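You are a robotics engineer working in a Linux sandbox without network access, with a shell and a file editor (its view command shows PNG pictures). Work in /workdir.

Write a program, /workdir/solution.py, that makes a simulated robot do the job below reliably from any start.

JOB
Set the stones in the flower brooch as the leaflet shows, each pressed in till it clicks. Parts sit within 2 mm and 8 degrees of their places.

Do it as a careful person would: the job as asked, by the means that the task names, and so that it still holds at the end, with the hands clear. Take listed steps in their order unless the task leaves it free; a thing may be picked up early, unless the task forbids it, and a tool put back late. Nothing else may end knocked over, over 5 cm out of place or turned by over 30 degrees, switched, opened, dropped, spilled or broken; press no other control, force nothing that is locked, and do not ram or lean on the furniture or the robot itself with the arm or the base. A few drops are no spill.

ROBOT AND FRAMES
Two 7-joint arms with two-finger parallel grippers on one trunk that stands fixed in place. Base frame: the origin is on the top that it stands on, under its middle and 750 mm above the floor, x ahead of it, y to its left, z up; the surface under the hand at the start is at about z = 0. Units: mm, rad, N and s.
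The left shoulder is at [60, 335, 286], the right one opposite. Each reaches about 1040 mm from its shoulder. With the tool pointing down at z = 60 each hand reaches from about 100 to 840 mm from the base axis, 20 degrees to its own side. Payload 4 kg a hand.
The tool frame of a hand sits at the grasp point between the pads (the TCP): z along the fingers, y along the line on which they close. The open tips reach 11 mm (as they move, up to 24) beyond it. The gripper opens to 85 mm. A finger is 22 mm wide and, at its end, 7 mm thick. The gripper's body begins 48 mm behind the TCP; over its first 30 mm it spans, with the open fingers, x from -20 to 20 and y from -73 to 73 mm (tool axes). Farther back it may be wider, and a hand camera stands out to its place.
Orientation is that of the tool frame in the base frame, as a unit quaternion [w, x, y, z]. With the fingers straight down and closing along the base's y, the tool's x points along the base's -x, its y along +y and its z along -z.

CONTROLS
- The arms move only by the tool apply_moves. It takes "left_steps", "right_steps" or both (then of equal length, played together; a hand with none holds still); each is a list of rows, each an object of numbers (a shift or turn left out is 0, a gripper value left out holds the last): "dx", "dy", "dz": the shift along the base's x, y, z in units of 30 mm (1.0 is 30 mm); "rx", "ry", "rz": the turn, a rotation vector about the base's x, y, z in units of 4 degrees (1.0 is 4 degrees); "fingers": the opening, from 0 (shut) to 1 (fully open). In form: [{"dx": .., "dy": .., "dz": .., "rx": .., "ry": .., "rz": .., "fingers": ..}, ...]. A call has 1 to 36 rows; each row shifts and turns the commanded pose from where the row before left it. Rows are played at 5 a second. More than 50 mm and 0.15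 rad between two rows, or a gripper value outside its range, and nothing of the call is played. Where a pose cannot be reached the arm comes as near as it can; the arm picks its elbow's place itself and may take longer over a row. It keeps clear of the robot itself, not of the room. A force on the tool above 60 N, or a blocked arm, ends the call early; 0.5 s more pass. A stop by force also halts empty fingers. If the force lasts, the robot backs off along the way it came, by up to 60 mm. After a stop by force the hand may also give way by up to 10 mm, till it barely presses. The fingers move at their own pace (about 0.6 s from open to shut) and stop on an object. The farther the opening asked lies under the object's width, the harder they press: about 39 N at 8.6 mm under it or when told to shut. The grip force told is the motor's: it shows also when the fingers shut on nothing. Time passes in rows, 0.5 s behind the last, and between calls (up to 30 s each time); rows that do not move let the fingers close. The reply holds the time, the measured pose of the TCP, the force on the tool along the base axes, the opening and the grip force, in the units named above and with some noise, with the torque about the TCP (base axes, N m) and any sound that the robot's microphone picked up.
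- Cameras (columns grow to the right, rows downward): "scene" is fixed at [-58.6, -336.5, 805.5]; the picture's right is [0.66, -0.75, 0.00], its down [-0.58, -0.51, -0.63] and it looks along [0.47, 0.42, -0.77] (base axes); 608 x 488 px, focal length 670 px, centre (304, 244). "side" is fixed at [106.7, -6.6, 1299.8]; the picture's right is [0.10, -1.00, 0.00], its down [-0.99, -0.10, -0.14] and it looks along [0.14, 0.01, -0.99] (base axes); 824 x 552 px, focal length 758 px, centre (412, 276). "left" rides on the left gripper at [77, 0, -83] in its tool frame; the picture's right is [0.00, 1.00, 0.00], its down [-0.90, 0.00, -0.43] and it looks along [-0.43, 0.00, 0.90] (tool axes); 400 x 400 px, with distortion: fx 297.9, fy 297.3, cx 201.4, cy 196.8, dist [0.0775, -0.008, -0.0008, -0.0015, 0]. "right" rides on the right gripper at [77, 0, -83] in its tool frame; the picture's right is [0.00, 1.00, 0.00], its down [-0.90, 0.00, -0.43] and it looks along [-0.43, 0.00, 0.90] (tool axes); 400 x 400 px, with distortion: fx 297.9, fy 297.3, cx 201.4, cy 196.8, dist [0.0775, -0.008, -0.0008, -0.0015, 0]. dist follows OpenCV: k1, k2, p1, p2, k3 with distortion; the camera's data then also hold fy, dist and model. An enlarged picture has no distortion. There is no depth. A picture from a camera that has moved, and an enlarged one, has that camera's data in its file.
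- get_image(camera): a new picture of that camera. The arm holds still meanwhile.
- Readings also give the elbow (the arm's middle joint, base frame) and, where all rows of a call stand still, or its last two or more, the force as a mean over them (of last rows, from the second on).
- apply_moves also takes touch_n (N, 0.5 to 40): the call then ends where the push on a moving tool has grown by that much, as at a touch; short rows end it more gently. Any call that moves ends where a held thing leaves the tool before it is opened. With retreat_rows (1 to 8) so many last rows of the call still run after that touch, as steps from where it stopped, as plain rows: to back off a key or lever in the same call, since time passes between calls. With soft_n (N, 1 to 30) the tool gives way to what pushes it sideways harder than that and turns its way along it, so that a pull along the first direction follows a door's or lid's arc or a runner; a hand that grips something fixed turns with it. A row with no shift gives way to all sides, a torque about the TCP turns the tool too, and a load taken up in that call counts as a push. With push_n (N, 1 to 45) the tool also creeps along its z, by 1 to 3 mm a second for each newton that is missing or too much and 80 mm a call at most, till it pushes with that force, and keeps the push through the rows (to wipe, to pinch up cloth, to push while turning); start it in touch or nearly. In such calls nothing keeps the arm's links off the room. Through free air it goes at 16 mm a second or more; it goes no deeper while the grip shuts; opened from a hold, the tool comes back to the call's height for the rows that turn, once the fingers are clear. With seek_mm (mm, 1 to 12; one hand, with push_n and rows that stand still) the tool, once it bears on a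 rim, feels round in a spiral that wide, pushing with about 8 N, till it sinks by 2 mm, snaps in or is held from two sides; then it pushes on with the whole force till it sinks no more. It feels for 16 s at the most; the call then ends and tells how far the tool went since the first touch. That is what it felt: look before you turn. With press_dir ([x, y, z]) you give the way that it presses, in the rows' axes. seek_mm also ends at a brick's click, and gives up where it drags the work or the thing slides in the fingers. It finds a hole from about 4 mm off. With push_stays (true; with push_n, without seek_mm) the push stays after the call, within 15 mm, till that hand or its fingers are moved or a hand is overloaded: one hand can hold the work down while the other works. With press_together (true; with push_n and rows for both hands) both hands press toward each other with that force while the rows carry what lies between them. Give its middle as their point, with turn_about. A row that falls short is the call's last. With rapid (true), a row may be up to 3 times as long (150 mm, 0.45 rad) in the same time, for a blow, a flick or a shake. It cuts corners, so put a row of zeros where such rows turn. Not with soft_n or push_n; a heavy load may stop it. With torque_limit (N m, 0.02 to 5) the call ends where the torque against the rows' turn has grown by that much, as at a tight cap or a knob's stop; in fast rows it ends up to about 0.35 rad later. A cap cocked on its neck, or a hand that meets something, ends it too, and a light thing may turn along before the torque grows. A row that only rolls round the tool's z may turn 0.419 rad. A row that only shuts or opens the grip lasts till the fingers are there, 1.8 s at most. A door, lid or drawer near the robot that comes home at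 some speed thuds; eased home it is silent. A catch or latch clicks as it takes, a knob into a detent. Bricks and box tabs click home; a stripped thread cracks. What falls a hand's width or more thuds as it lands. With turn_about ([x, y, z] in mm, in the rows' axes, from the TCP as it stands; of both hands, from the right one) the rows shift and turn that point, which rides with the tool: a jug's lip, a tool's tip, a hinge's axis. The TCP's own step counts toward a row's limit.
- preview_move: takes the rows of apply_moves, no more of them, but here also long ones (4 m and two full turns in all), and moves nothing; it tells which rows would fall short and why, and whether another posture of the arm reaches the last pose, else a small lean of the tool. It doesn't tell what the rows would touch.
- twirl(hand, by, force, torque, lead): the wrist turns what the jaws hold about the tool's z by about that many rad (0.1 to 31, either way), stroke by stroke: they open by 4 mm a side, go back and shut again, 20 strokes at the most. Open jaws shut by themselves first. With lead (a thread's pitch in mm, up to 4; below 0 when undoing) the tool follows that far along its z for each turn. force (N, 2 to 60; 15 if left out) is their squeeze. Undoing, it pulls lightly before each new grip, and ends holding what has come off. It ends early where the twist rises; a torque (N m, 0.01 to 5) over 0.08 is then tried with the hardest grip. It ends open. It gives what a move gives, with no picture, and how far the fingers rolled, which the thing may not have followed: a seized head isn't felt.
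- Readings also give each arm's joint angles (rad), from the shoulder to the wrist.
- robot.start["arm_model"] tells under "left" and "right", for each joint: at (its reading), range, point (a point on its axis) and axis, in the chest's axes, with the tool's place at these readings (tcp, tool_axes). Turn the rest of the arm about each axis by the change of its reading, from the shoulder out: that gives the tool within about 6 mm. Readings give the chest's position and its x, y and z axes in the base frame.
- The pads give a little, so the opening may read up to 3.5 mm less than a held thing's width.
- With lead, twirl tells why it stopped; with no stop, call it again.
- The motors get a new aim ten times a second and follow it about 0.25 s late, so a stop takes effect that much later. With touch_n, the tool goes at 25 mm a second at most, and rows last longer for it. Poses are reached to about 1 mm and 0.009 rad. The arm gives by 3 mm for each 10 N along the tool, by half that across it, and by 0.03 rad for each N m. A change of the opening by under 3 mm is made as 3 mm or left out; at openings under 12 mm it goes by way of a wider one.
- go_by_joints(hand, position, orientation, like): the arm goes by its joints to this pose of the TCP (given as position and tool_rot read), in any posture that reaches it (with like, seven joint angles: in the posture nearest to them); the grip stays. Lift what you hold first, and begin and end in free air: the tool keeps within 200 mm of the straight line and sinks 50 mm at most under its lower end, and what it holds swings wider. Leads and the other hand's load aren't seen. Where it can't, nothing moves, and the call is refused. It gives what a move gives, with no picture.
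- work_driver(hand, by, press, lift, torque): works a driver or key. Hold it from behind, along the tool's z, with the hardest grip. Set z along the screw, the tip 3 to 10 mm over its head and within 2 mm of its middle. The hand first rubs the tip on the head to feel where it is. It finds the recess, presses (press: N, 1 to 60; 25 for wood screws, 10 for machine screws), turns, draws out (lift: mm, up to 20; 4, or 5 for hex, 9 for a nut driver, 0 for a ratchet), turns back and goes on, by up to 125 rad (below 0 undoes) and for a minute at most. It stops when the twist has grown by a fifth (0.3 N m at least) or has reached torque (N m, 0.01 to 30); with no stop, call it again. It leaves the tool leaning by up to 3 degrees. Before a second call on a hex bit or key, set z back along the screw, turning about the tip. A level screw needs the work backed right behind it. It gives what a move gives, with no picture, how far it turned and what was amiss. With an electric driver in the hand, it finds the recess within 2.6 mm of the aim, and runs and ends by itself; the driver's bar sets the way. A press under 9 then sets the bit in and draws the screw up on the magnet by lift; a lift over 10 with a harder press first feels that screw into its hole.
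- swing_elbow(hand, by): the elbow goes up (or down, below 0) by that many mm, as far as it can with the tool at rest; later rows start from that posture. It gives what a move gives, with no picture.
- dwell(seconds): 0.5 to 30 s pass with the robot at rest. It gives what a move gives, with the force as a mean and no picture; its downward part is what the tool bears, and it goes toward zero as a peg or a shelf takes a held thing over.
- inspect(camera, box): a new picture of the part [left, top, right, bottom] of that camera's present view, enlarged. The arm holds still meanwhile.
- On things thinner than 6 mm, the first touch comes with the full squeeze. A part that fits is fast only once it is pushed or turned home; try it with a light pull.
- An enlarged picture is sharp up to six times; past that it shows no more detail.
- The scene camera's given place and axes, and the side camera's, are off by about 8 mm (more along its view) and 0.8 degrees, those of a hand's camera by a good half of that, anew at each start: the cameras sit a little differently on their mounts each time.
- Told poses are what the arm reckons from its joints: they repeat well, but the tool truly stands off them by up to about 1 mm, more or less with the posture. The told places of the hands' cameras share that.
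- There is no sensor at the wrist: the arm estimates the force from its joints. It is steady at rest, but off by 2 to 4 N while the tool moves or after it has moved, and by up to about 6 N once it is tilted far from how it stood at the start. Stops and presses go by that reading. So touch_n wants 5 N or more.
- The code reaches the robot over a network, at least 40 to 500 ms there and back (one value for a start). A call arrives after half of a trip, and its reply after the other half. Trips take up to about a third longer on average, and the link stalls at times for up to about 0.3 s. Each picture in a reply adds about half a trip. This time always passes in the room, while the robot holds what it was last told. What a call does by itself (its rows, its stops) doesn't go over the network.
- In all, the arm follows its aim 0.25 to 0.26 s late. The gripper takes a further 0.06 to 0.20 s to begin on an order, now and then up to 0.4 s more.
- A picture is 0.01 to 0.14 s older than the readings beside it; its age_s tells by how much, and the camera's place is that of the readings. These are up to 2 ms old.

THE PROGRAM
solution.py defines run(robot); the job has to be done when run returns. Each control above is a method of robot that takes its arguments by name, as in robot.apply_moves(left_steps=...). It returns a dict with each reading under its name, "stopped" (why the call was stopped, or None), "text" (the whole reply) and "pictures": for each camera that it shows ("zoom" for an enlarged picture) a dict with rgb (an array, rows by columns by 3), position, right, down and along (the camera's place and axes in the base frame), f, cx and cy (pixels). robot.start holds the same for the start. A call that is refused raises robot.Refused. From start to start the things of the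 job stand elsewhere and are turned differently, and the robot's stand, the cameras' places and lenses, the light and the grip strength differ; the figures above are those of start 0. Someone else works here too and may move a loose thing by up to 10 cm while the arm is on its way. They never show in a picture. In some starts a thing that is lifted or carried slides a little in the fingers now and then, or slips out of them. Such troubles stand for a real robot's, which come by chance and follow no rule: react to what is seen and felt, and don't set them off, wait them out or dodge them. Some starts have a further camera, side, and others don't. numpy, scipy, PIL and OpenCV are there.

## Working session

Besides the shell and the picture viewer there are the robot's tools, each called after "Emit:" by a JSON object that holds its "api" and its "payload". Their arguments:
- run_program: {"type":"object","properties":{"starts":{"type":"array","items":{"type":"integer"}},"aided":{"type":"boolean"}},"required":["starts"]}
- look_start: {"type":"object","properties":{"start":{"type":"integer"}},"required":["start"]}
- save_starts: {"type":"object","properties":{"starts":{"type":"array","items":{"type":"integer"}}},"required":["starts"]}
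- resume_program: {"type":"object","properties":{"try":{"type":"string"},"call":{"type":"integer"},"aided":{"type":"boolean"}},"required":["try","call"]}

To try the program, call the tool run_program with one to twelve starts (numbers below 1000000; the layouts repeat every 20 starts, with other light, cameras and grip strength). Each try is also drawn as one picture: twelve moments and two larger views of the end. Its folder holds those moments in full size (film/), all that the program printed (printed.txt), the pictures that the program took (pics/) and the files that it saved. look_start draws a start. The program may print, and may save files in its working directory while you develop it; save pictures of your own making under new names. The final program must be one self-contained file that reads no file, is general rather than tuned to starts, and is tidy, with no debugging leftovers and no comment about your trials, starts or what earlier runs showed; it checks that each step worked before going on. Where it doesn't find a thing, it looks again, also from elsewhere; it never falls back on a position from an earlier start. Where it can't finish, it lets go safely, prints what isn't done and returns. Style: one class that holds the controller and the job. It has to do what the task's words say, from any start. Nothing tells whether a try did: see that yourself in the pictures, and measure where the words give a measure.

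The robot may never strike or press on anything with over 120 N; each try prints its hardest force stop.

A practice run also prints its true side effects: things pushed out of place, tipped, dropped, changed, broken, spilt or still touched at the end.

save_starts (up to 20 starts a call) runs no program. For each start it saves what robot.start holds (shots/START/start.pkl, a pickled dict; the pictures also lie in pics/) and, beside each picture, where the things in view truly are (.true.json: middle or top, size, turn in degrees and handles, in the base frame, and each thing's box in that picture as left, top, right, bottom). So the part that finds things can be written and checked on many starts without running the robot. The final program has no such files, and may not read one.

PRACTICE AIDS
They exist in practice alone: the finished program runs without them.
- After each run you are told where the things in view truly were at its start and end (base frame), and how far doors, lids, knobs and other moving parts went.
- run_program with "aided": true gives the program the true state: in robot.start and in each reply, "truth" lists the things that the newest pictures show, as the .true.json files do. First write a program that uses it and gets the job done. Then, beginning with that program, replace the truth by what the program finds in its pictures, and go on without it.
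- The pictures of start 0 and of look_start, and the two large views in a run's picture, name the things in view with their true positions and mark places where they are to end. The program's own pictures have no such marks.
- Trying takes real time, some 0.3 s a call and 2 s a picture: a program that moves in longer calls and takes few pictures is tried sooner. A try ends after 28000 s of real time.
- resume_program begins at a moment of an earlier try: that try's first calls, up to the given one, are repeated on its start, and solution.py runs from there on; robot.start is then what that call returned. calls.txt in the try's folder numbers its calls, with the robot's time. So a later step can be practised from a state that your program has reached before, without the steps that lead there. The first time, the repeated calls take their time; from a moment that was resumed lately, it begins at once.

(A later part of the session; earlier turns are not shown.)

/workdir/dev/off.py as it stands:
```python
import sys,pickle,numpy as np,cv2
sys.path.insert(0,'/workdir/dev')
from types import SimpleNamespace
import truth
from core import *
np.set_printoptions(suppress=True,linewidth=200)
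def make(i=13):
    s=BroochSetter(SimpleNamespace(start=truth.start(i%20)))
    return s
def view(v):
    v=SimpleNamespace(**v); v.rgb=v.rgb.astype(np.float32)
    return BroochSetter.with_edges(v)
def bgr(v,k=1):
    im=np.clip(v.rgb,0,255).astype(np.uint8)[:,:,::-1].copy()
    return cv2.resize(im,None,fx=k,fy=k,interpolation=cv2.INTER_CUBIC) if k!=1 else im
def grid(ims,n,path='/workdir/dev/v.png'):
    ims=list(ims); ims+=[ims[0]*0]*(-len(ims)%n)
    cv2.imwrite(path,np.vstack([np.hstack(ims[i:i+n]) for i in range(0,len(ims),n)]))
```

```bash
cd /workdir && sed -n '/^\[225\] == try/,/^\[312\]/p' runs/015_start15/log.txt | cut -c1-230; awk '$1>=225 && $1<=300' runs/015_start15/joints.txt
```

```text
[225] == try 4 purple True filled t=345
[233] pose purple mid [408.4 226.5   6.5] tilt 179 yaw 162 low 0.2 merit 35/0.00 | truth [[407.0, 227.0, 6.0], 42.0, 180] 2.3s
[234]   plan ('left', [410.8, 233.9, 8.5, 72.0, -45.0], 28.0, 'PUT', [301.5, -154.5, 19.7, 45.0, 45.0], 10.9) 1.4s
[237]    pre shift [ 3.14 -0.62  1.49] purple mid [411.6 225.8   7.9] tilt 179 yaw 162 low 1.5 merit -20/0.22 | truth [[433.0, 301.0, 6.0], 42.0, 180]
[237]   pick FAILED 27.8 0.1
[237] == try 5 purple False  t=365
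[241] EXAMINE FAILED purple [408. 226.   6.] 0.25
[241] == try 5 purple False  t=370
[247] pose purple mid [437.7 313.2   6.2] tilt 179 yaw 161 low -0.1 merit 39/0.00 | truth [[437.0, 313.0, 6.0], 41.0, 180] 2.3s
[249]   plan ('right', [443.1, 315.8, 10.6, -154.2, 52.0], 27.5, 'PUT', [261.1, 155.4, 18.7, -195.0, -38.0], 10.8) 1.1s
[252]    pre shift [-0.86 -0.28 -0.32] purple mid [436.8 312.9   6. ] tilt 180 yaw 161 low -0.3 merit 38/0.00 | truth [[437.0, 313.0, 6.0], 41.0, 180]
[253]      feel 8.0 left 0.0 off [ 0.31 -0.32 -1.08] z 9.2 [-0.3, 0.1, -0.5]
[255]   pick [-1.44 -0.07 -6.72] 17.0 26.7
[257]      feel 6.0 left 4.4 off [0.44 0.21 4.38] z 19.1 [0.1, -1.9, 1.4]
[259] == try 5 purple True  t=408
[260]      apply_moves ['right hand out of reach, approached as far as the arm can: row 17 (row 17: joint 6, 7 at its end (1 is at the shoulder); short by 31.0 mm and 0.122 rad)']
[260] MOVE FAILED right [ 470. -380.  390.  -40.    0.] at [ 403.7 -188.3  268.9  -96.4  -13.7] [-0.201, 1.014, -1.861, 1.581, -2.166, -2.047, 3.06]
[260] TRAVEL FAILED right [ 470. -380.  390.  -40.    0.] from [ 403.7 -188.3  268.9  -96.4  -13.7]
[262]      apply_moves ['right hand out of reach, approached as far as the arm can: row 3 (row 3: joint 6, 7 at its end (1 is at the shoulder); short by 37.0 mm and 0.035 rad)']
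[262] MOVE FAILED right [ 470.  -380.   390.   -96.4    0. ] at [ 403.6 -190.6  270.4  -96.4  -13.7] [-0.206, 1.012, -1.862, 1.581, -2.169, -2.051, 3.063]
[262] TRAVEL FAILED right [ 470.  -380.   390.   -96.4    0. ] from [ 403.6 -190.6  270.4  -96.4  -13.7]
[263] GO BY JOINTS right
[270] pose purple mid [257.1 156.3  20.9] tilt 90 yaw 76 low 12.2 merit 46/0.52 | truth [[258.0, 157.0, 21.0], 75.0, 90] 2.1s
[271]   plan ('right', [256.8, 156.4, 16.9, -14.9, -20.0], 27.4, 'PUT', [260.1, 154.3, 20.7, -30.0, 52.0], 2.9) 2.0s
[274]    pre shift [-0.26 -0.1  -0.15] purple mid [256.9 156.2  20.6] tilt 90 yaw 75 low 11.9 merit 46/0.37 | truth [[258.0, 157.0, 21.0], 75.0, 90]
[275]      feel 8.0 left 0.0 off [-0.28 -0.4  -0.83] z 15.9 [-0.5, -0.2, 0.0]
[277]   pick [-7.97  0.   -2.08] 17.8 26.5
[279]      feel 6.0 left 4.2 off [-0.51 -0.3   4.11] z 20.8 [0.5, 0.0, 1.0]
[281] == try 5 purple True  t=459
[281] TRAVEL FAILED right [ 470. -380.  390.  -40.    0.] from [304.3 128.4  60.8 -29.8  52.1]
[282] TRAVEL FAILED right [ 470.  -380.   390.   -29.8    0. ] from [359.3  97.  110.  -29.8  52.1]
[283] GO BY JOINTS right
[289] pose purple mid [267.4 150.2  18.4] tilt 0 yaw 18 low 12.1 merit 85/0.75 | truth [[267.0, 150.0, 18.0], 138.0, 0] 2.4s
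[291]   plan ('right', [271.4, 149.4, 16.4, -12.0, 0.0], 28.0, 'SET', [334.8, -66.1, 36.6, -30.3, 0.0], 0.0) 0.2s
[294]    pre shift [-1.27 -0.53 -0.46] purple mid [266.2 149.6  17.9] tilt 0 yaw 18 low 11.6 merit 60/0.54 | truth [[267.0, 150.0, 18.0], 138.0, 0]
[295]      feel 8.0 left 0.0 off [-0.23  0.07 -0.57] z 15.8 [-0.7, 0.3, 1.0]
[297]   pick [3.76 0.06 3.72] 18.1 24.8
[299]    frame True [ 0.69  0.5  -0.08] [-0.02  0.02 -0.  ] 117
[300]    grip shift [-0.55 -0.13 -0.31] purple mid [354.2 -80.4  60.4] tilt 0 yaw -0 low 54.1 merit 70/0.68 | truth [[355.0, -80.0, 60.0], 120.0, 0]
[302]      feel 8.0 left 0.0 off [ 0.33  0.07 -0.53] z 40.9 [0.6, 0.1, 0.3]
[303]      feel 6.0 left 5.8 off [0.48 0.65 5.77] z 36.7 [0.8, -0.6, 1.4]
[306]    cup [ 0.9  0.1 -0.1] purple mid [331.8 -64.5  38.7] tilt 0 yaw 90 low 32.4 merit 65/0.45 | truth [[332.0, -64.0, 39.0], 120.0, 0] 
[309]      feel 8.0 left 0.0 off [-0.29 -0.14 -0.3 ] z 47.2 [-0.5, -1.0, 0.2]
[310]      apply_moves ['heard: snap']
[310]      feel 24.0 left 20.4 off [ 0.27  0.3  20.4 ] z 43.4 [-0.6, -1.4, 2.2]
[312] == try 5 purple True filled t=512
225 right [ 280.  -65.   75. -150.    0.] [1.531, 0.545, 0.911, 2.161, -0.653, 0.742, 0.342] 0.0 
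226 right [ 470. -380.  390.  -40.    0.] [0.368, 0.262, 0.695, 1.26, -0.164, 1.677, 2.731] 0.21 
228 left [409. 304.  80.  90.   0.] [-0.075, 0.428, -0.185, 2.107, 0.129, 0.621, 1.37] 0.0 
232 left [409. 192.  60.  90.   0.] [0.243, 0.511, -0.175, 2.049, 0.148, 0.595, 1.052] 0.0 
236 left [403. 208.  35.  72. -45.] [1.011, 0.853, 0.155, 1.899, 0.646, 0.974, 0.475] 0.0 
239 left [428. 301.  79.  75.   0.] [-0.105, 0.466, -0.237, 2.046, 0.171, 0.651, 1.59] 0.0 
243 left [438. 376. 107.  90.   0.] [-0.267, 0.419, -0.182, 1.983, 0.103, 0.749, 1.599] 0.0 
246 left [438. 263.  83.  90.   0.] [0.052, 0.473, -0.161, 2.002, 0.113, 0.675, 1.29] 0.0 
248 left [470. 380. 390.  40.   0.] [-0.353, 0.257, -0.323, 1.23, 0.082, 1.665, 2.492] 0.21 
251 right [ 416.  303.   34. -154.   52.] [1.522, 1.044, 0.307, 1.55, -1.578, -0.456, 0.723] 0.0 
253 right [ 442.  316.   10. -154.   52.] [1.471, 1.117, 0.305, 1.459, -1.574, -0.433, 0.738] 0.0 
255 right [ 425.  307.   28. -154.   52.] [1.499, 1.061, 0.297, 1.517, -1.581, -0.454, 0.742] 0.0 
256 right [ 261.  155.   37. -195.  -38.] [0.363, 1.302, -1.096, 1.279, -2.704, -1.176, 1.642] 0.0 WOUND
257 right [ 262.  156.   19. -195.  -38.] [0.367, 1.332, -1.087, 1.276, -2.684, -1.159, 1.649] 0.0 WOUND
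259 right [ 292.  147.   59. -195.  -38.] [0.332, 1.29, -1.126, 1.211, -2.702, -1.269, 1.674] 0.0 WOUND
260 right [ 404. -188.  269.  -96.  -14.] [-0.201, 1.014, -1.861, 1.581, -2.166, -2.047, 3.06] 0.0 WOUND
261 right [ 404. -188.  269.  -96.  -14.] [-0.201, 1.014, -1.859, 1.581, -2.168, -2.049, 3.06] 0.0 WOUND
262 right [ 404. -191.  270.  -96.  -14.] [-0.206, 1.012, -1.862, 1.581, -2.169, -2.051, 3.063] 0.0 WOUND
265 right [311. 102.  92. -45.   0.] [0.895, 0.668, -0.237, 1.588, 0.185, 0.908, 1.162] 0.0 
269 right [232. 181.  72. -45.   0.] [1.127, 0.77, -0.201, 1.447, 0.169, 0.944, 0.988] 0.0 
273 right [244. 160.  53. -15. -20.] [1.353, 0.794, -0.12, 1.539, 0.541, 0.941, 1.093] 0.0 
275 right [257. 156.  17. -15. -20.] [1.34, 0.853, -0.101, 1.562, 0.572, 0.857, 1.066] 0.0 
277 right [251. 158.  35. -15. -20.] [1.342, 0.824, -0.115, 1.55, 0.559, 0.901, 1.079] 0.0 
278 right [260. 154.  39. -30.  52.] [0.281, 1.237, -0.799, 1.419, -0.133, 0.967, 1.969] 0.09 
279 right [260. 154.  21. -30.  52.] [0.286, 1.271, -0.791, 1.414, -0.12, 0.948, 1.983] 0.14 
281 right [304. 128.  61. -30.  52.] [0.216, 1.218, -0.805, 1.342, -0.113, 1.1, 1.984] 0.03 
282 right [359.  97. 110. -30.  52.] [0.157, 1.175, -0.812, 1.201, -0.108, 1.311, 1.976] 0.0 
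285 left [301. 219.  92.  60.   0.] [0.093, 0.279, -0.408, 2.337, 0.211, 0.562, 1.433] 0.22 
288 left [245. 122.  72.  60.   0.] [0.529, 0.361, -0.389, 2.325, 0.284, 0.504, 0.951] 0.14 
290 left [470. 380. 390.  40.   0.] [-0.304, 0.25, -0.251, 1.236, 0.065, 1.662, 2.508] 0.21 
293 right [271. 149.  54. -12.   0.] [0.97, 0.784, -0.314, 1.518, 0.29, 0.89, 1.543] 0.0 
295 right [270. 149.  16. -12.   0.] [0.993, 0.838, -0.279, 1.552, 0.297, 0.799, 1.534] 0.0 
297 right [270. 149.  34. -12.   0.] [0.986, 0.808, -0.293, 1.539, 0.29, 0.841, 1.539] 0.0 
298 right [359. -82.  58. -30.   0.] [0.508, 0.546, -0.257, 2.0, 0.232, 0.632, 1.688] 0.0 
```

View /workdir/runs/015_start15/film.png

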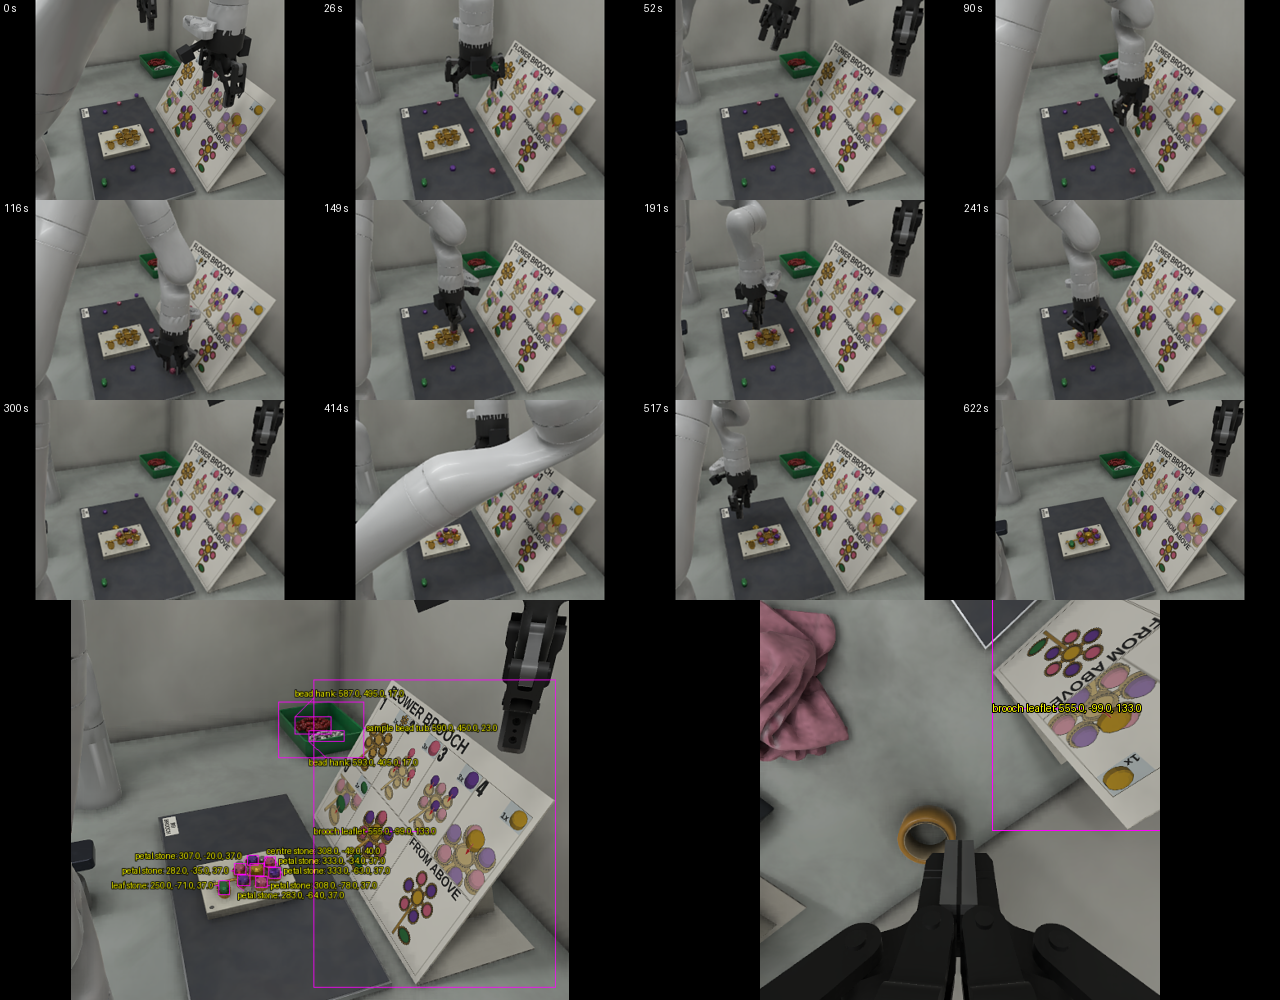

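```bash
cd /workdir && ls runs/015_start15 runs/015_start15/film | head -60; python3 - <<'E'
import glob,cv2,numpy as np
fs=sorted(glob.glob('/workdir/runs/015_start15/film/*'))
ims=[cv2.imread(f,0).astype(np.float32) for f in fs if f.endswith('png')]
print([i.shape for i in ims])
ref=ims[2]
h,w=ref.shape
x0,x1,y0,y1=int(w*.62),int(w*.8),int(h*.62),int(h*.85)
for f,i in zip(fs,ims):
    if i.shape==ref.shape:
        print(f[-20:],cv2.phaseCorrelate(ref[y0:y1,x0:x1],i[y0:y1,x0:x1]))
E
```

```text
runs/015_start15:
calls.txt
d0026_leaflet.pkl
d0052_leaflet.pkl
d0065_pose.pkl
d0069_pre.pkl
d0076_pose.pkl
d0080_pre.pkl
d0085_frame.pkl
d0086_grip.pkl
d0092_cup.pkl
d0099_pose.pkl
d0113_pose.pkl
d0117_pre.pkl
d0122_frame.pkl
d0123_grip.pkl
d0129_cup.pkl
d0143_pose.pkl
d0147_pre.pkl
d0152_frame.pkl
d0153_grip.pkl
d0159_cup.pkl
d0173_pose.pkl
d0177_pre.pkl
d0182_frame.pkl
d0183_grip.pkl
d0189_cup.pkl
d0203_pose.pkl
d0207_pre.pkl
d0212_frame.pkl
d0213_grip.pkl
d0219_cup.pkl
d0233_pose.pkl
d0237_pre.pkl
d0247_pose.pkl
d0252_pre.pkl
d0270_pose.pkl
d0274_pre.pkl
d0289_pose.pkl
d0294_pre.pkl
d0299_frame.pkl
d0300_grip.pkl
d0306_cup.pkl
d0319_pose.pkl
d0323_pre.pkl
d0328_frame.pkl
d0329_grip.pkl
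d0335_cup.pkl
d0348_pose.pkl
d0352_pre.pkl
d0357_frame.pkl
d0358_grip.pkl
d0364_cup.pkl
film
film.png
joints.txt
log.txt
pics
printed.txt
solution.py
[(400, 640), (400, 640), (400, 640), (400, 640), (400, 640), (400, 640), (400, 640), (400, 640), (400, 640), (400, 640), (400, 640), (400, 640)]
art15/film/00_0s.png ((0.01868932147401381, -0.05326527708598405), 1.0602403417229653)
rt15/film/01_26s.png ((0.00165895037039121, -0.011189650412340768), 0.9889677876399623)
rt15/film/02_52s.png ((0.0, 0.0), 1.0)
rt15/film/03_90s.png ((0.019075632414974564, -0.001726898326154469), 1.0000812414619658)
t15/film/04_116s.png ((0.012153477917998146, -0.02406329945774388), 0.9912130076852109)
t15/film/05_149s.png ((0.019202608781341723, -0.005598387034986274), 0.9997837533967362)
t15/film/06_191s.png ((0.009296484581589937, 0.0041453089010445865), 1.002947102031774)
t15/film/07_241s.png ((0.018275187093777845, -0.004346703034883603), 1.0012812052336004)
t15/film/08_300s.png ((0.005874696911838839, 0.008299192048276893), 1.0021483792199029)
t15/film/09_414s.png ((0.016047103407473173, 0.007062264282374997), 0.9765504572126601)
t15/film/10_517s.png ((1.0020950131829807, -0.30359059442671565), 1.0775019943714141)
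t15/film/11_622s.png ((1.1010735084919006, -0.3751969876327834), 1.0866183104614417)
```

```bash
cd /workdir && sed -n '1,/^\[105\]/p' runs/015_start15/log.txt | cut -c1-230; awk '$1<=105' runs/015_start15/joints.txt; cat dev/fk.py | head -50
```

```text
[3] GO BY JOINTS left
[6] GO BY JOINTS right
[26] mount right 6 0.17 [ 0.32 -0.17 -0.07] [ 0.9 -2.2  2.8] [290.25 -50.71  -0.01] 0.03
[26] leaflet 166.0 0.5
[31] survey ('right',) pink[ 395 -220] pink[393 -30] pink[324 172] purple[ 291 -173] amber[281  25] green[ 474 -256] green[475 -71] green[ 203 -202]
[52] mount left 6 0.15 [-0.01  0.   -0.15] [ 2.  -3.  -2.8] [291.34 -49.56  -0.07] 0.07
[52] leaflet 166.0 0.5
[57] survey ('left',) pink[ 396 -217] pink[394 -28] pink[325 175] purple[ 291 -173] amber[275  26] green[ 474 -256] green[476 -85] green[ 203 -202] purple[409 228] purple[263 134]
[65] pose pink mid [391.8 -29.2  18.4] tilt 1 yaw -2 low 12.1 merit 68/0.64 | truth [[392.0, -29.0, 18.0], 28.0, 0] 2.0s
[66]   plan ('right', [391.8, -29.2, 16.4, -152.2, 0.0], 28.1, 'SET', [330.1, -36.3, 36.9, -150.0, 0.0], 0.0) 0.1s
[69]    pre shift [ 0.58  0.14 -0.24] pink mid [392.4 -29.1  18.1] tilt 0 yaw -2 low 11.8 merit 23/0.18 | truth [[392.0, -29.0, 18.0], 28.0, 0]
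[69]   pick FAILED 27.8 0.0
[69] == try 0 pink False  t=101
[76] pose pink mid [ 394.4 -219.4   18.7] tilt 0 yaw 12 low 12.4 merit 58/0.56 | truth [[394.0, -219.0, 18.0], -78.0, 0] 2.0s
[77]   plan ('right', [394.4, -219.5, 16.4, -137.9, 0.0], 28.0, 'SET', [330.1, -36.3, 36.9, -150.0, 0.0], 0.0) 0.1s
[80]    pre shift [-0.09  0.43 -0.06] pink mid [ 394.3 -219.    18.3] tilt 0 yaw 12 low 12.0 merit 62/0.55 | truth [[394.0, -219.0, 18.0], -78.0, 0]
[81]      feel 8.0 left 0.0 off [ 0.37 -0.16 -0.12] z 16.3 [-0.5, -0.2, 0.8]
[83]   pick [-0.15 -0.01  4.18] 18.1 22.4
[85]    frame True [ 0.04  0.39 -0.09] [0.01 0.04 0.  ] 156
[86]    grip shift [ 0.98 -0.22 -0.45] pink mid [268.7 -72.2  59.5] tilt 0 yaw -0 low 53.2 merit 70/0.65 | truth [[268.0, -72.0, 60.0], -90.0, 0]
[88]      feel 8.0 left 0.0 off [ 0.32 -0.04  0.23] z 42.1 [-0.2, 0.8, 0.4]
[89]      feel 6.0 left 5.5 off [0.52 0.16 5.43] z 36.8 [0.3, 0.8, 1.3]
[92]    cup [-0.6 -0.3 -0.1] pink mid [329.6 -36.2  38.7] tilt 1 yaw 120 low 32.3 merit 34/0.28 | truth [[330.0, -36.0, 39.0], -90.0, 0] NOT SEEN IN SETTING
[92] == try 0 pink False  t=132
[99] pose pink mid [329.9 -36.2  38.5] tilt 1 yaw -0 low 32.1 merit 54/0.48 | truth [[330.0, -36.0, 39.0], -90.0, 0] 2.1s
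[102]      feel 8.0 left 0.0 off [-0.14  0.02 -0.49] z 47.0 [-0.1, 0.1, 0.3]
[103]      apply_moves ['heard: snap']
[103]      feel 24.0 left 20.5 off [ 0.45  0.91 20.51] z 43.5 [-0.6, 0.3, 2.3]
[105] == try 0 pink True filled t=151
1 left [437. 145. 320.   0.   0.] [0.148, 0.29, -0.421, 1.424, 0.119, 1.454, 2.571] 0.44 
2 left [470. 380. 390.   0.   0.] [-0.634, 0.319, -0.763, 1.216, 0.22, 1.686, 3.061] 1.13 
4 right [ 471. -271.  320.   -0.    0.] [-0.641, 0.531, -1.309, 1.424, 0.51, 1.566, 2.51] 1.04 
5 right [ 470. -380.  390.   -0.    0.] [-0.866, 0.515, -1.361, 1.213, 0.515, 1.778, 2.794] 1.12 
7 right [334. -24. 300. -10.  25.] [0.412, 0.49, -0.304, 1.281, -0.194, 1.672, 2.272] 0.0 
10 right [ 285. -150.  238.  -20.   25.] [0.147, 0.271, -0.25, 1.815, -0.234, 1.4, 2.464] 0.15 
13 right [296. -53. 126. -20. -12.] [1.091, 0.323, 0.052, 2.075, 0.283, 0.726, 1.536] 0.0 
16 right [ 371. -135.  229. -100.   10.] [0.674, 0.119, 0.281, 1.941, -0.216, 1.0, 1.105] 0.28 
19 right [ 409.   19.  203. -190.  -12.] [0.97, 0.632, 0.524, 1.316, -0.431, 1.443, -0.595] 0.0 
22 right [ 263.  -47.  100. -190.   22.] [2.026, 0.504, 0.965, 2.25, -0.072, 0.487, -1.265] 0.0 
25 right [ 291.  -56.  118. -130.    0.] [1.134, 0.354, 0.346, 2.053, -0.173, 0.761, 0.187] 0.0 
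28 right [ 430. -151.  300.  -35.   25.] [0.169, 0.463, -0.037, 1.302, -0.304, 1.682, 2.339] 0.0 
30 right [ 172. -137.  298.  -10.   35.] [0.264, 0.138, -0.255, 1.871, -0.344, 1.621, 2.508] 0.22 
32 right [ 470. -380.  390.  -40.    0.] [-0.033, 0.241, 0.127, 1.237, -0.03, 1.667, 2.594] 0.21 
33 left [334.  24. 300.  10.  25.] [0.414, 0.494, -0.307, 1.279, -0.19, 1.672, 2.265] 0.0 
36 left [285.  48. 238.  20.  25.] [0.358, 0.372, -0.3, 1.672, -0.262, 1.363, 2.227] 0.0 
39 left [296. -49. 126.  20. -12.] [1.084, 0.497, -0.117, 1.784, 0.344, 0.885, 1.384] 0.0 
42 left [371.  33. 229. 100.  10.] [0.724, 0.237, 0.072, 1.787, -0.164, 0.988, 0.82] 0.0 
45 left [ 409. -121.  203.  190.  -12.] [0.96, 0.794, 0.347, 0.969, -0.398, 1.557, -0.829] 0.27 
48 left [263. -55. 100. 190.  22.] [1.841, 0.595, 0.674, 1.927, 0.042, 0.677, -1.475] 0.0 
51 left [291. -46. 118. 130.   0.] [1.063, 0.497, 0.068, 1.777, -0.042, 0.867, -0.101] 0.0 
54 left [431. 118. 300.  35.  25.] [-0.04, 0.538, -0.525, 1.257, -0.124, 1.63, 2.091] 0.0 
56 left [172. 104. 298.  10.  35.] [-0.051, 0.241, -0.756, 1.812, -0.304, 1.555, 2.309] 0.04 
58 left [470. 380. 390.  40.   0.] [-0.415, 0.276, -0.415, 1.216, 0.106, 1.677, 2.468] 0.21 
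60 right [432. -95.  92. -60.   0.] [0.571, 0.541, 0.012, 1.81, -0.009, 0.792, 1.538] 0.0 
64 right [376.   2.  72. -60.   0.] [0.806, 0.607, -0.002, 1.766, 0.002, 0.768, 1.283] 0.0 
68 right [ 392.  -29.   54. -152.    0.] [1.031, 0.648, 0.443, 1.836, -0.389, 0.742, 0.105] 0.0 
71 right [ 330. -256.   92. -150.    0.] [0.682, 0.281, 0.51, 2.325, -0.248, 0.581, 0.543] 0.02 
75 right [ 426. -200.   72. -150.    0.] [0.677, 0.522, 0.466, 2.012, -0.358, 0.686, 0.539] 0.0 
79 right [ 394. -219.   54. -138.    0.] [0.599, 0.492, 0.377, 2.145, -0.33, 0.559, 0.752] 0.0 
81 right [ 394. -219.   16. -138.    0.] [0.541, 0.585, 0.302, 2.169, -0.389, 0.438, 0.801] 0.0 
83 right [ 394. -219.   34. -138.    0.] [0.557, 0.536, 0.326, 2.164, -0.36, 0.489, 0.78] 0.0 
84 right [ 269.  -72.   58. -150.    0.] [1.25, 0.461, 0.475, 2.217, -0.407, 0.541, 0.058] 0.0 
87 right [ 329.  -36.   58. -150.    0.] [1.178, 0.567, 0.492, 2.002, -0.424, 0.667, 0.11] 0.0 
88 right [ 329.  -36.   42. -150.    0.] [1.157, 0.599, 0.466, 2.014, -0.449, 0.621, 0.131] 0.0 
89 right [ 330.  -36.   37. -150.    0.] [1.154, 0.614, 0.461, 2.007, -0.45, 0.62, 0.127] 0.0 
91 right [ 330.  -36.   77. -150.    0.] [1.197, 0.532, 0.513, 1.976, -0.377, 0.728, 0.066] 0.0 
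94 right [ 256.  -56.  112. -165.    0.] [1.449, 0.361, 0.641, 2.131, -0.312, 0.744, -0.349] 0.0 
98 right [ 364.  -27.   92. -165.    0.] [1.194, 0.572, 0.602, 1.862, -0.428, 0.84, -0.115] 0.0 
100 right [ 330.  -36.   70. -165.    0.] [1.232, 0.557, 0.576, 1.986, -0.45, 0.726, -0.124] 0.0 
102 right [ 330.  -36.   47. -165.    0.] [1.201, 0.604, 0.534, 2.002, -0.49, 0.665, -0.093] 0.0 
103 right [ 331.  -35.   44. -165.   -0.] [1.187, 0.611, 0.52, 2.004, -0.499, 0.653, -0.084] 0.0 
104 right [ 330.  -36.   48. -165.    0.] [1.206, 0.602, 0.536, 2.002, -0.476, 0.663, -0.099] 0.0 
105 right [ 330.  -36.   75. -165.    0.] [1.237, 0.548, 0.572, 1.979, -0.424, 0.737, -0.145] 0.0 
from off import *
def fk(model,q):
    T=np.eye(4); pts=[]
    for a,p,ax,qq in zip(model['at'],model['point'],model['axis'],q):
        R=Rotation.from_rotvec(np.array(ax)*(qq-a)).as_matrix(); M=np.eye(4); M[:3,:3]=R; M[:3,3]=np.array(p)-R@p
        pts.append(T[:3,:3]@p+T[:3,3]); T=T@M
    tcp=T[:3,:3]@model['tcp']+T[:3,3]; rot=T[:3,:3]@np.array(model['tool_axes']).T
    return tcp+[0,0,285.7],rot,np.array(pts)+[0,0,285.7]
def ik(model,tcp,rot,q0,w=1e-2):
    def r(q):
        t,R,_=fk(model,q); return np.r_[t-tcp,300*Rotation.from_matrix(R@rot.T).as_rotvec(),w*(q-q0)*100]
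    return least_squares(r,q0).x
if __name__=='__main__':
    s=make(0)
    for i,h in ((4,'left'),(10,'left'),(19,'right'),(5,'left'),(7,'right'),(0,'left'),(0,'right')):
        m=truth.start(i)['arm_model'][h]
        goal=s.sided(h,PARK); rot=s.tool_axes(goal); tcp=goal[:3]-24*rot[:,2]
        qc=ik(m,tcp,rot,np.array([0,.4,0,1.3,0,1.4,2.5]))
        qw=ik(m,tcp,s.tool_axes(goal*[1,1,1,0,1]),np.array(m['at']))
        P=np.array([fk(m,qw+(qc-qw)*t)[0] for t in np.linspace(0,1,21)])
        print(i,h,qw.round(2),qc.round(2),P.min(0).round(),P.max(0).round())
```

```bash
cd /workdir && sed -n '/^\[118\] == try/,/^\[183\]/p' runs/015_start8/log.txt | cut -c1-230; echo; sed -n '/^\[262\] == try/,$p' runs/015_start3/log.txt | cut -c1-230
```

```text
[118] == try 1 pink True filled t=180
[126] pose pink mid [387.1 122.4  19.1] tilt 0 yaw 16 low 12.8 merit 12/0.35 | truth [[422.0, 82.0, 18.0], -19.0, 0] 2.0s
[126] EXAMINE FAILED pink [387. 123.  19.] 0.0
[126] == try 2 pink False  t=190
[129] EXAMINE FAILED pink [387. 122.  19.] 0.5
[129] == try 2 pink False  t=195
[134] survey ('left', 0) purple[387  40] purple[241 -31] amber[423  83] green[ 480 -140] green[110 -83] purple[218 122] green[ 481 -155] pink[337  88]
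[141] pose pink mid [337.2  87.6  17.8] tilt 0 yaw 1 low 11.5 merit 77/0.73 | truth [[336.0, 87.0, 18.0], 61.0, 0] 2.3s
[142]   plan ('left', [337.2, 87.6, 16.2, 91.1, 0.0], 28.0, 'SET', [306.8, -129.3, 36.8, 89.8, 0.0], 0.0) 0.1s
[145]    pre shift [ 0.16 -0.15 -0.02] pink mid [337.3  87.5  18.1] tilt 0 yaw 1 low 11.9 merit 91/0.72 | truth [[336.0, 87.0, 18.0], 61.0, 0]
[146]      feel 8.0 left 0.0 off [ 0.44 -0.13 -0.01] z 16.2 [0.7, 0.0, 1.8]
[148]   pick [-0.13 -0.06  4.29] 18.1 33.6
[149]      apply_moves ['stopped in row 6 (left hand): the held thing left the tool; the commanded pose is now the measured one']
[149] MOVE FAILED left [307.1 -58.1  58.   89.8   0. ] at [320.2   8.5  49.1  90.4  -0.2] [0.918, 0.581, 0.042, 1.937, -0.038, 0.63, 0.712]
[149] TRAVEL FAILED left [307.1 -58.1  58.   89.8   0. ] from [320.2   8.5  49.1  90.4  -0.2]
[149]   INSERT FAILED 12.7
[151] == try 2 pink False  t=229
[155] EXAMINE FAILED pink [320.   8.  19.] -1.0
[155] == try 2 pink False  t=233
[161] pose pink mid [331.2  53.8  18.3] tilt 0 yaw 15 low 12.1 merit 77/0.67 | truth [[330.0, 54.0, 18.0], 75.0, 0] 2.2s
[162]   plan ('left', [331.2, 53.8, 16.3, 104.9, 0.0], 28.0, 'SET', [306.8, -129.3, 36.8, 89.8, 0.0], 0.0) 0.1s
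[165]    pre shift [-0.05 -0.14 -0.01] pink mid [331.2  53.6  18.3] tilt 0 yaw 15 low 12.0 merit 85/0.72 | truth [[330.0, 54.0, 18.0], 75.0, 0]
[166]      feel 8.0 left 0.0 off [0.05 0.44 0.57] z 16.9 [0.9, 0.0, -0.1]
[168]   pick [ 0.41 -0.03  4.87] 18.1 34.1
[170]    frame True [ 0.44 -0.58  0.12] [ 0.02  0.05 -0.44] 136
[171]    grip shift [1.32 0.57 0.41] pink mid [308.2 -58.6  59.3] tilt 0 yaw -1 low 53.0 merit 87/0.76 | truth [[307.0, -59.0, 59.0], 60.0, 0]
[173]      feel 8.0 left 0.0 off [ 0.12  1.03 -0.26] z 42.4 [-1.0, -0.6, -0.4]
[174]      feel 6.0 left 5.3 off [ 0.22 -0.57  5.24] z 37.4 [-1.2, 0.2, 0.3]
[177]    cup [-0.  -0.6 -0.7] pink mid [ 306.8 -129.7   38.1] tilt 0 yaw 120 low 31.8 merit 90/0.75 | truth [[305.0, -130.0, 39.0], 60.0, 0] 
[180]      feel 8.0 left 0.0 off [-0.49  0.38 -1.09] z 46.5 [0.5, -0.2, 0.6]
[181]      apply_moves ['heard: snap']
[181]      feel 24.0 left 20.8 off [ 0.44 -0.72 20.81] z 43.9 [-0.3, 0.6, 1.5]
[183] == try 2 pink True filled t=274

[262] == try 6 amber True filled t=398
[270] pose green mid [  -9.3 -130.7    6. ] tilt 0 yaw 83 low -0.3 merit 83/0.78 | truth [[-9.0, -130.0, 6.0], 83.0, 0] 12.4s
[271]   plan ('left', [-9.3, -130.7, 4.3, 83.0, 0.0], 25.6, 'SET', [198.5, -21.4, 37.2, 91.8, 0.0], 0.0) 0.1s
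[274]    pre shift [-0.24  0.    0.03] green mid [  -9.5 -130.7    6.2] tilt 0 yaw 83 low -0.0 merit 66/0.57 | truth [[-9.0, -130.0, 6.0], 83.0, 0]
[275]      feel 8.0 left 0.0 off [ 0.7   0.24 -0.35] z 3.9 [1.3, 0.4, 2.0]
[278]   pick FAILED 19.9 0.1
[278] == try 7 green False  t=436
[282] EXAMINE FAILED green [  -9. -131.    6.] 0.25
[282] == try 7 green False  t=441
[287] survey ('left', 0) green[420 -85] green[436 109] green[435  94] green[-66 -87]
[294] pose green mid [-68.3 -87.6   6.2] tilt 0 yaw 82 low -0.1 merit 74/0.68 | truth [[-68.0, -87.0, 6.0], 82.0, 0] 11.3s
[295]   plan ('left', [-67.4, -81.3, 2.9, 82.1, -10.0], 25.6, 'PUT', [170.6, -141.0, 15.0, 75.0, -10.0], 3.5) 0.8s
[298]    pre shift [-0.12  0.35  0.22] green mid [-68.4 -87.3   6.5] tilt 1 yaw 82 low 0.1 merit 85/0.72 | truth [[-68.0, -87.0, 6.0], 82.0, 0]
[299]      feel 8.0 left 0.0 off [0.42 0.35 0.03] z 3.2 [1.1, 0.5, 0.6]
[301]   pick [7.3  0.02 1.66] 15.5 34.0
[303]      feel 6.0 left 4.4 off [ 0.53 -0.54  4.37] z 15.4 [0.3, 1.2, 1.3]
[305] == try 7 green True  t=492
[312] pose green mid [ 169.3 -147.4   16.8] tilt 1 yaw 75 low 10.4 merit 55/0.57 | truth [[169.0, -147.0, 18.0], 75.0, 0] 12.4s
[313]   plan ('left', [169.2, -147.3, 17.0, 75.4, 0.0], 25.7, 'SET', [198.5, -21.4, 38.2, 91.8, 0.0], 0.0) 0.1s
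[316]    pre shift [-0.47 -0.29 -0.13] green mid [ 168.8 -147.7   17.8] tilt 1 yaw 75 low 11.5 merit 69/0.71 | truth [[169.0, -147.0, 18.0], 75.0, 0]
[317]      feel 8.0 left 0.0 off [ 0.75  0.68 -0.03] z 17.0 [-0.9, -1.0, 2.1]
[319]   pick [0.85 0.03 5.27] 15.5 30.2
[321]    frame True [ 0.84  2.29 -0.03] [ 0.04 -0.06  1.26] 134
[322]    grip shift [-0.58  0.72  0.38] green mid [234.2  45.6  60.2] tilt 1 yaw 92 low 53.8 merit 50/0.51 | truth [[235.0, 47.0, 59.0], 91.0, 0]
[324]      apply_moves ['stopped in row 4 (left hand): the held thing left the tool; the commanded pose is now the measured one']
[324]      feel 8.0 left 6.3 off [-0.06 -0.49  6.28] z 49.3 [0.6, 0.1, 0.9]
[324]   INSERT FAILED 9.2
[326] == try 7 green False  t=530
[333] pose green mid [197.  -25.2  41.3] tilt 146 yaw 18 low 33.8 merit 38/0.48 | truth [[197.0, -25.0, 41.0], 18.0, 145] 11.5s
[334]   plan ('left', [196.1, -20.3, 42.5, 100.0, -45.0], 37.6, 'PUT', [250.5, -105.6, 16.5, 105.0, 10.0], 10.1) 2.2s
[337]    pre shift [ 0.08 -0.18 -0.5 ] green mid [197.1 -25.4  40.8] tilt 146 yaw 18 low 33.4 merit 59/0.60 | truth [[197.0, -25.0, 41.0], 18.0, 145]
[338]      feel 8.0 left 0.0 off [ 0.24 -0.63  0.02] z 42.0 [2.2, -1.1, 0.3]
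[340]   pick [-2.19  0.04 -3.44] 26.5 23.5
[342]      feel 6.0 left 4.9 off [0.24 0.02 4.85] z 17.4 [0.2, 0.3, 0.9]
[344] == try 7 green True  t=570
[351] pose green mid [ 248.9 -110.3   20.2] tilt 90 yaw 16 low 12.4 merit 60/0.65 | truth [[249.0, -110.0, 20.0], 16.0, 90] 11.5s
[352]   plan ('left', [249.2, -111.3, 16.4, 105.7, -10.0], 37.7, 'PUT', [291.0, -205.4, 20.7, 180.0, 52.0], 5.8) 1.8s
[355]    pre shift [ 0.01 -0.17 -0.11] green mid [ 249.  -110.5   19.7] tilt 90 yaw 16 low 12.0 merit 79/0.63 | truth [[249.0, -110.0, 20.0], 16.0, 90]
[356]      feel 8.0 left 0.0 off [-0.27  0.21 -1.01] z 15.3 [1.1, -1.8, 1.1]
[358]   pick [-7.65 -0.05 -3.17] 26.5 21.4
[360]      feel 6.0 left 3.7 off [ 0.33 -0.29  3.69] z 20.4 [1.6, 0.0, 0.6]
[362] == try 7 green True  t=611
[369] pose green mid [ 282.7 -207.3   17.5] tilt 0 yaw 108 low 11.2 merit 82/0.79 | truth [[283.0, -207.0, 18.0], 108.0, 0] 10.8s
[370]   plan ('left', [281.4, -203.5, 16.2, 108.2, 0.0], 25.6, 'SET', [198.5, -16.6, 36.8, 91.5, 0.0], 0.0) 0.0s
[373]    pre shift [-0.15  0.02  0.09] green mid [ 282.5 -207.3   18.2] tilt 0 yaw 108 low 11.9 merit 76/0.71 | truth [[283.0, -207.0, 18.0], 108.0, 0]
[374]      feel 8.0 left 0.0 off [ 0.18 -0.45 -0.35] z 15.8 [0.7, 0.0, 0.5]
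[376]   pick [3.52 0.03 3.95] 15.5 30.5
[378]    frame True [0.42 1.98 0.02] [ 0.03 -0.05  1.28] 119
[379]    grip shift [-0.76 -0.02 -0.01] green mid [234.4  43.1  60. ] tilt 0 yaw 91 low 53.7 merit 59/0.59 | truth [[235.0, 44.0, 59.0], 91.0, 0]
[381]      feel 8.0 left 0.0 off [-0.41  0.16  0.35] z 42.1 [-0.2, 2.2, 0.8]
[382]      feel 6.0 left 9.6 off [ 0.56 -0.5   9.55] z 40.8 [-0.4, 0.3, -0.2]
[382]   INSERT FAILED 19.5
[384] == try 7 green False  t=654
[391] pose green mid [197.1 -22.8  39. ] tilt 91 yaw 89 low 31.2 merit 29/0.60 | truth [[200.0, -22.0, 39.0], 89.0, 0] 10.1s
[392]   plan ('left', [198.5, -22.8, 36.0, 89.3, 0.0], 22.7, 'PUT', [250.5, -105.6, 16.8, 75.0, 0.0], 7.7) 1.8s
[395]    pre shift [ 0.57 -0.63 -0.33] green mid [197.7 -23.4  38.6] tilt 91 yaw 89 low 30.9 merit 19/0.58 | truth [[200.0, -22.0, 39.0], 89.0, 0]
[396]      feel 8.0 left 0.0 off [ 0.29 -0.03 -0.57] z 35.1 [-0.1, 0.3, -0.7]
[398]   pick [-0.02 -6.25 -3.67] 15.5 48.8
[400]      feel 6.0 left 2.8 off [0.29 0.48 2.76] z 15.6 [0.1, 0.4, 0.4]
[402] == try 7 green True  t=690
[409] pose green mid [ 250.7 -104.6   18.4] tilt 0 yaw 78 low 12.1 merit 67/0.68 | truth [[251.0, -104.0, 18.0], 77.0, 0] 10.5s
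[410]   plan ('left', [250.7, -104.6, 16.3, 77.6, 0.0], 25.6, 'SET', [198.2, -20.9, 36.9, 91.6, 0.0], 0.0) 0.0s
[413]    pre shift [-0.29  0.09  0.08] green mid [ 250.4 -104.5   18.4] tilt 0 yaw 78 low 12.1 merit 72/0.72 | truth [[251.0, -104.0, 18.0], 77.0, 0]
[414]      feel 8.0 left 0.0 off [ 0.66 -0.37 -0.54] z 15.8 [0.0, 0.2, 0.4]
[416]   pick [-0.23 -0.02  3.76] 15.5 33.8
[418]    frame True [ 1.98 -0.62  0.05] [ 0.   -0.04 -0.41] 106
[419]    grip shift [-0.71 -0.04 -0.02] green mid [234.5  46.4  60.5] tilt 0 yaw 91 low 54.2 merit 56/0.53 | truth [[235.0, 47.0, 60.0], 91.0, 0]
[421]      feel 8.0 left 0.0 off [ 0.19  0.14 -0.23] z 41.4 [-0.3, 0.8, 0.8]
[422]      feel 6.0 left 5.5 off [-0.01 -0.22  5.47] z 36.6 [-0.4, 0.3, 0.7]
[425]    cup [-0.1 -0.  -0.4] green mid [199.  -21.9  38.5] tilt 0 yaw 90 low 32.1 merit 68/0.51 | truth [[200.0, -21.0, 39.0], 89.0, 0] 
[428]      feel 8.0 left 0.0 off [-0.61  0.64 -0.86] z 46.8 [-0.3, -0.5, 0.0]
[429]      feel 24.0 left 20.7 off [-0.14 -0.66 20.74] z 43.9 [-0.2, 0.4, 1.2]
[431]      feel 34.0 left 20.6 off [ 0.42 -0.56 20.63] z 43.8 [1.1, -0.3, 2.6]
[433]      apply_moves ['heard: snap']
[433]      feel 40.0 left 19.4 off [ 0.75  0.01 19.43] z 42.6 [0.1, 1.0, 3.2]
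[435] == try 7 green True filled t=750
```

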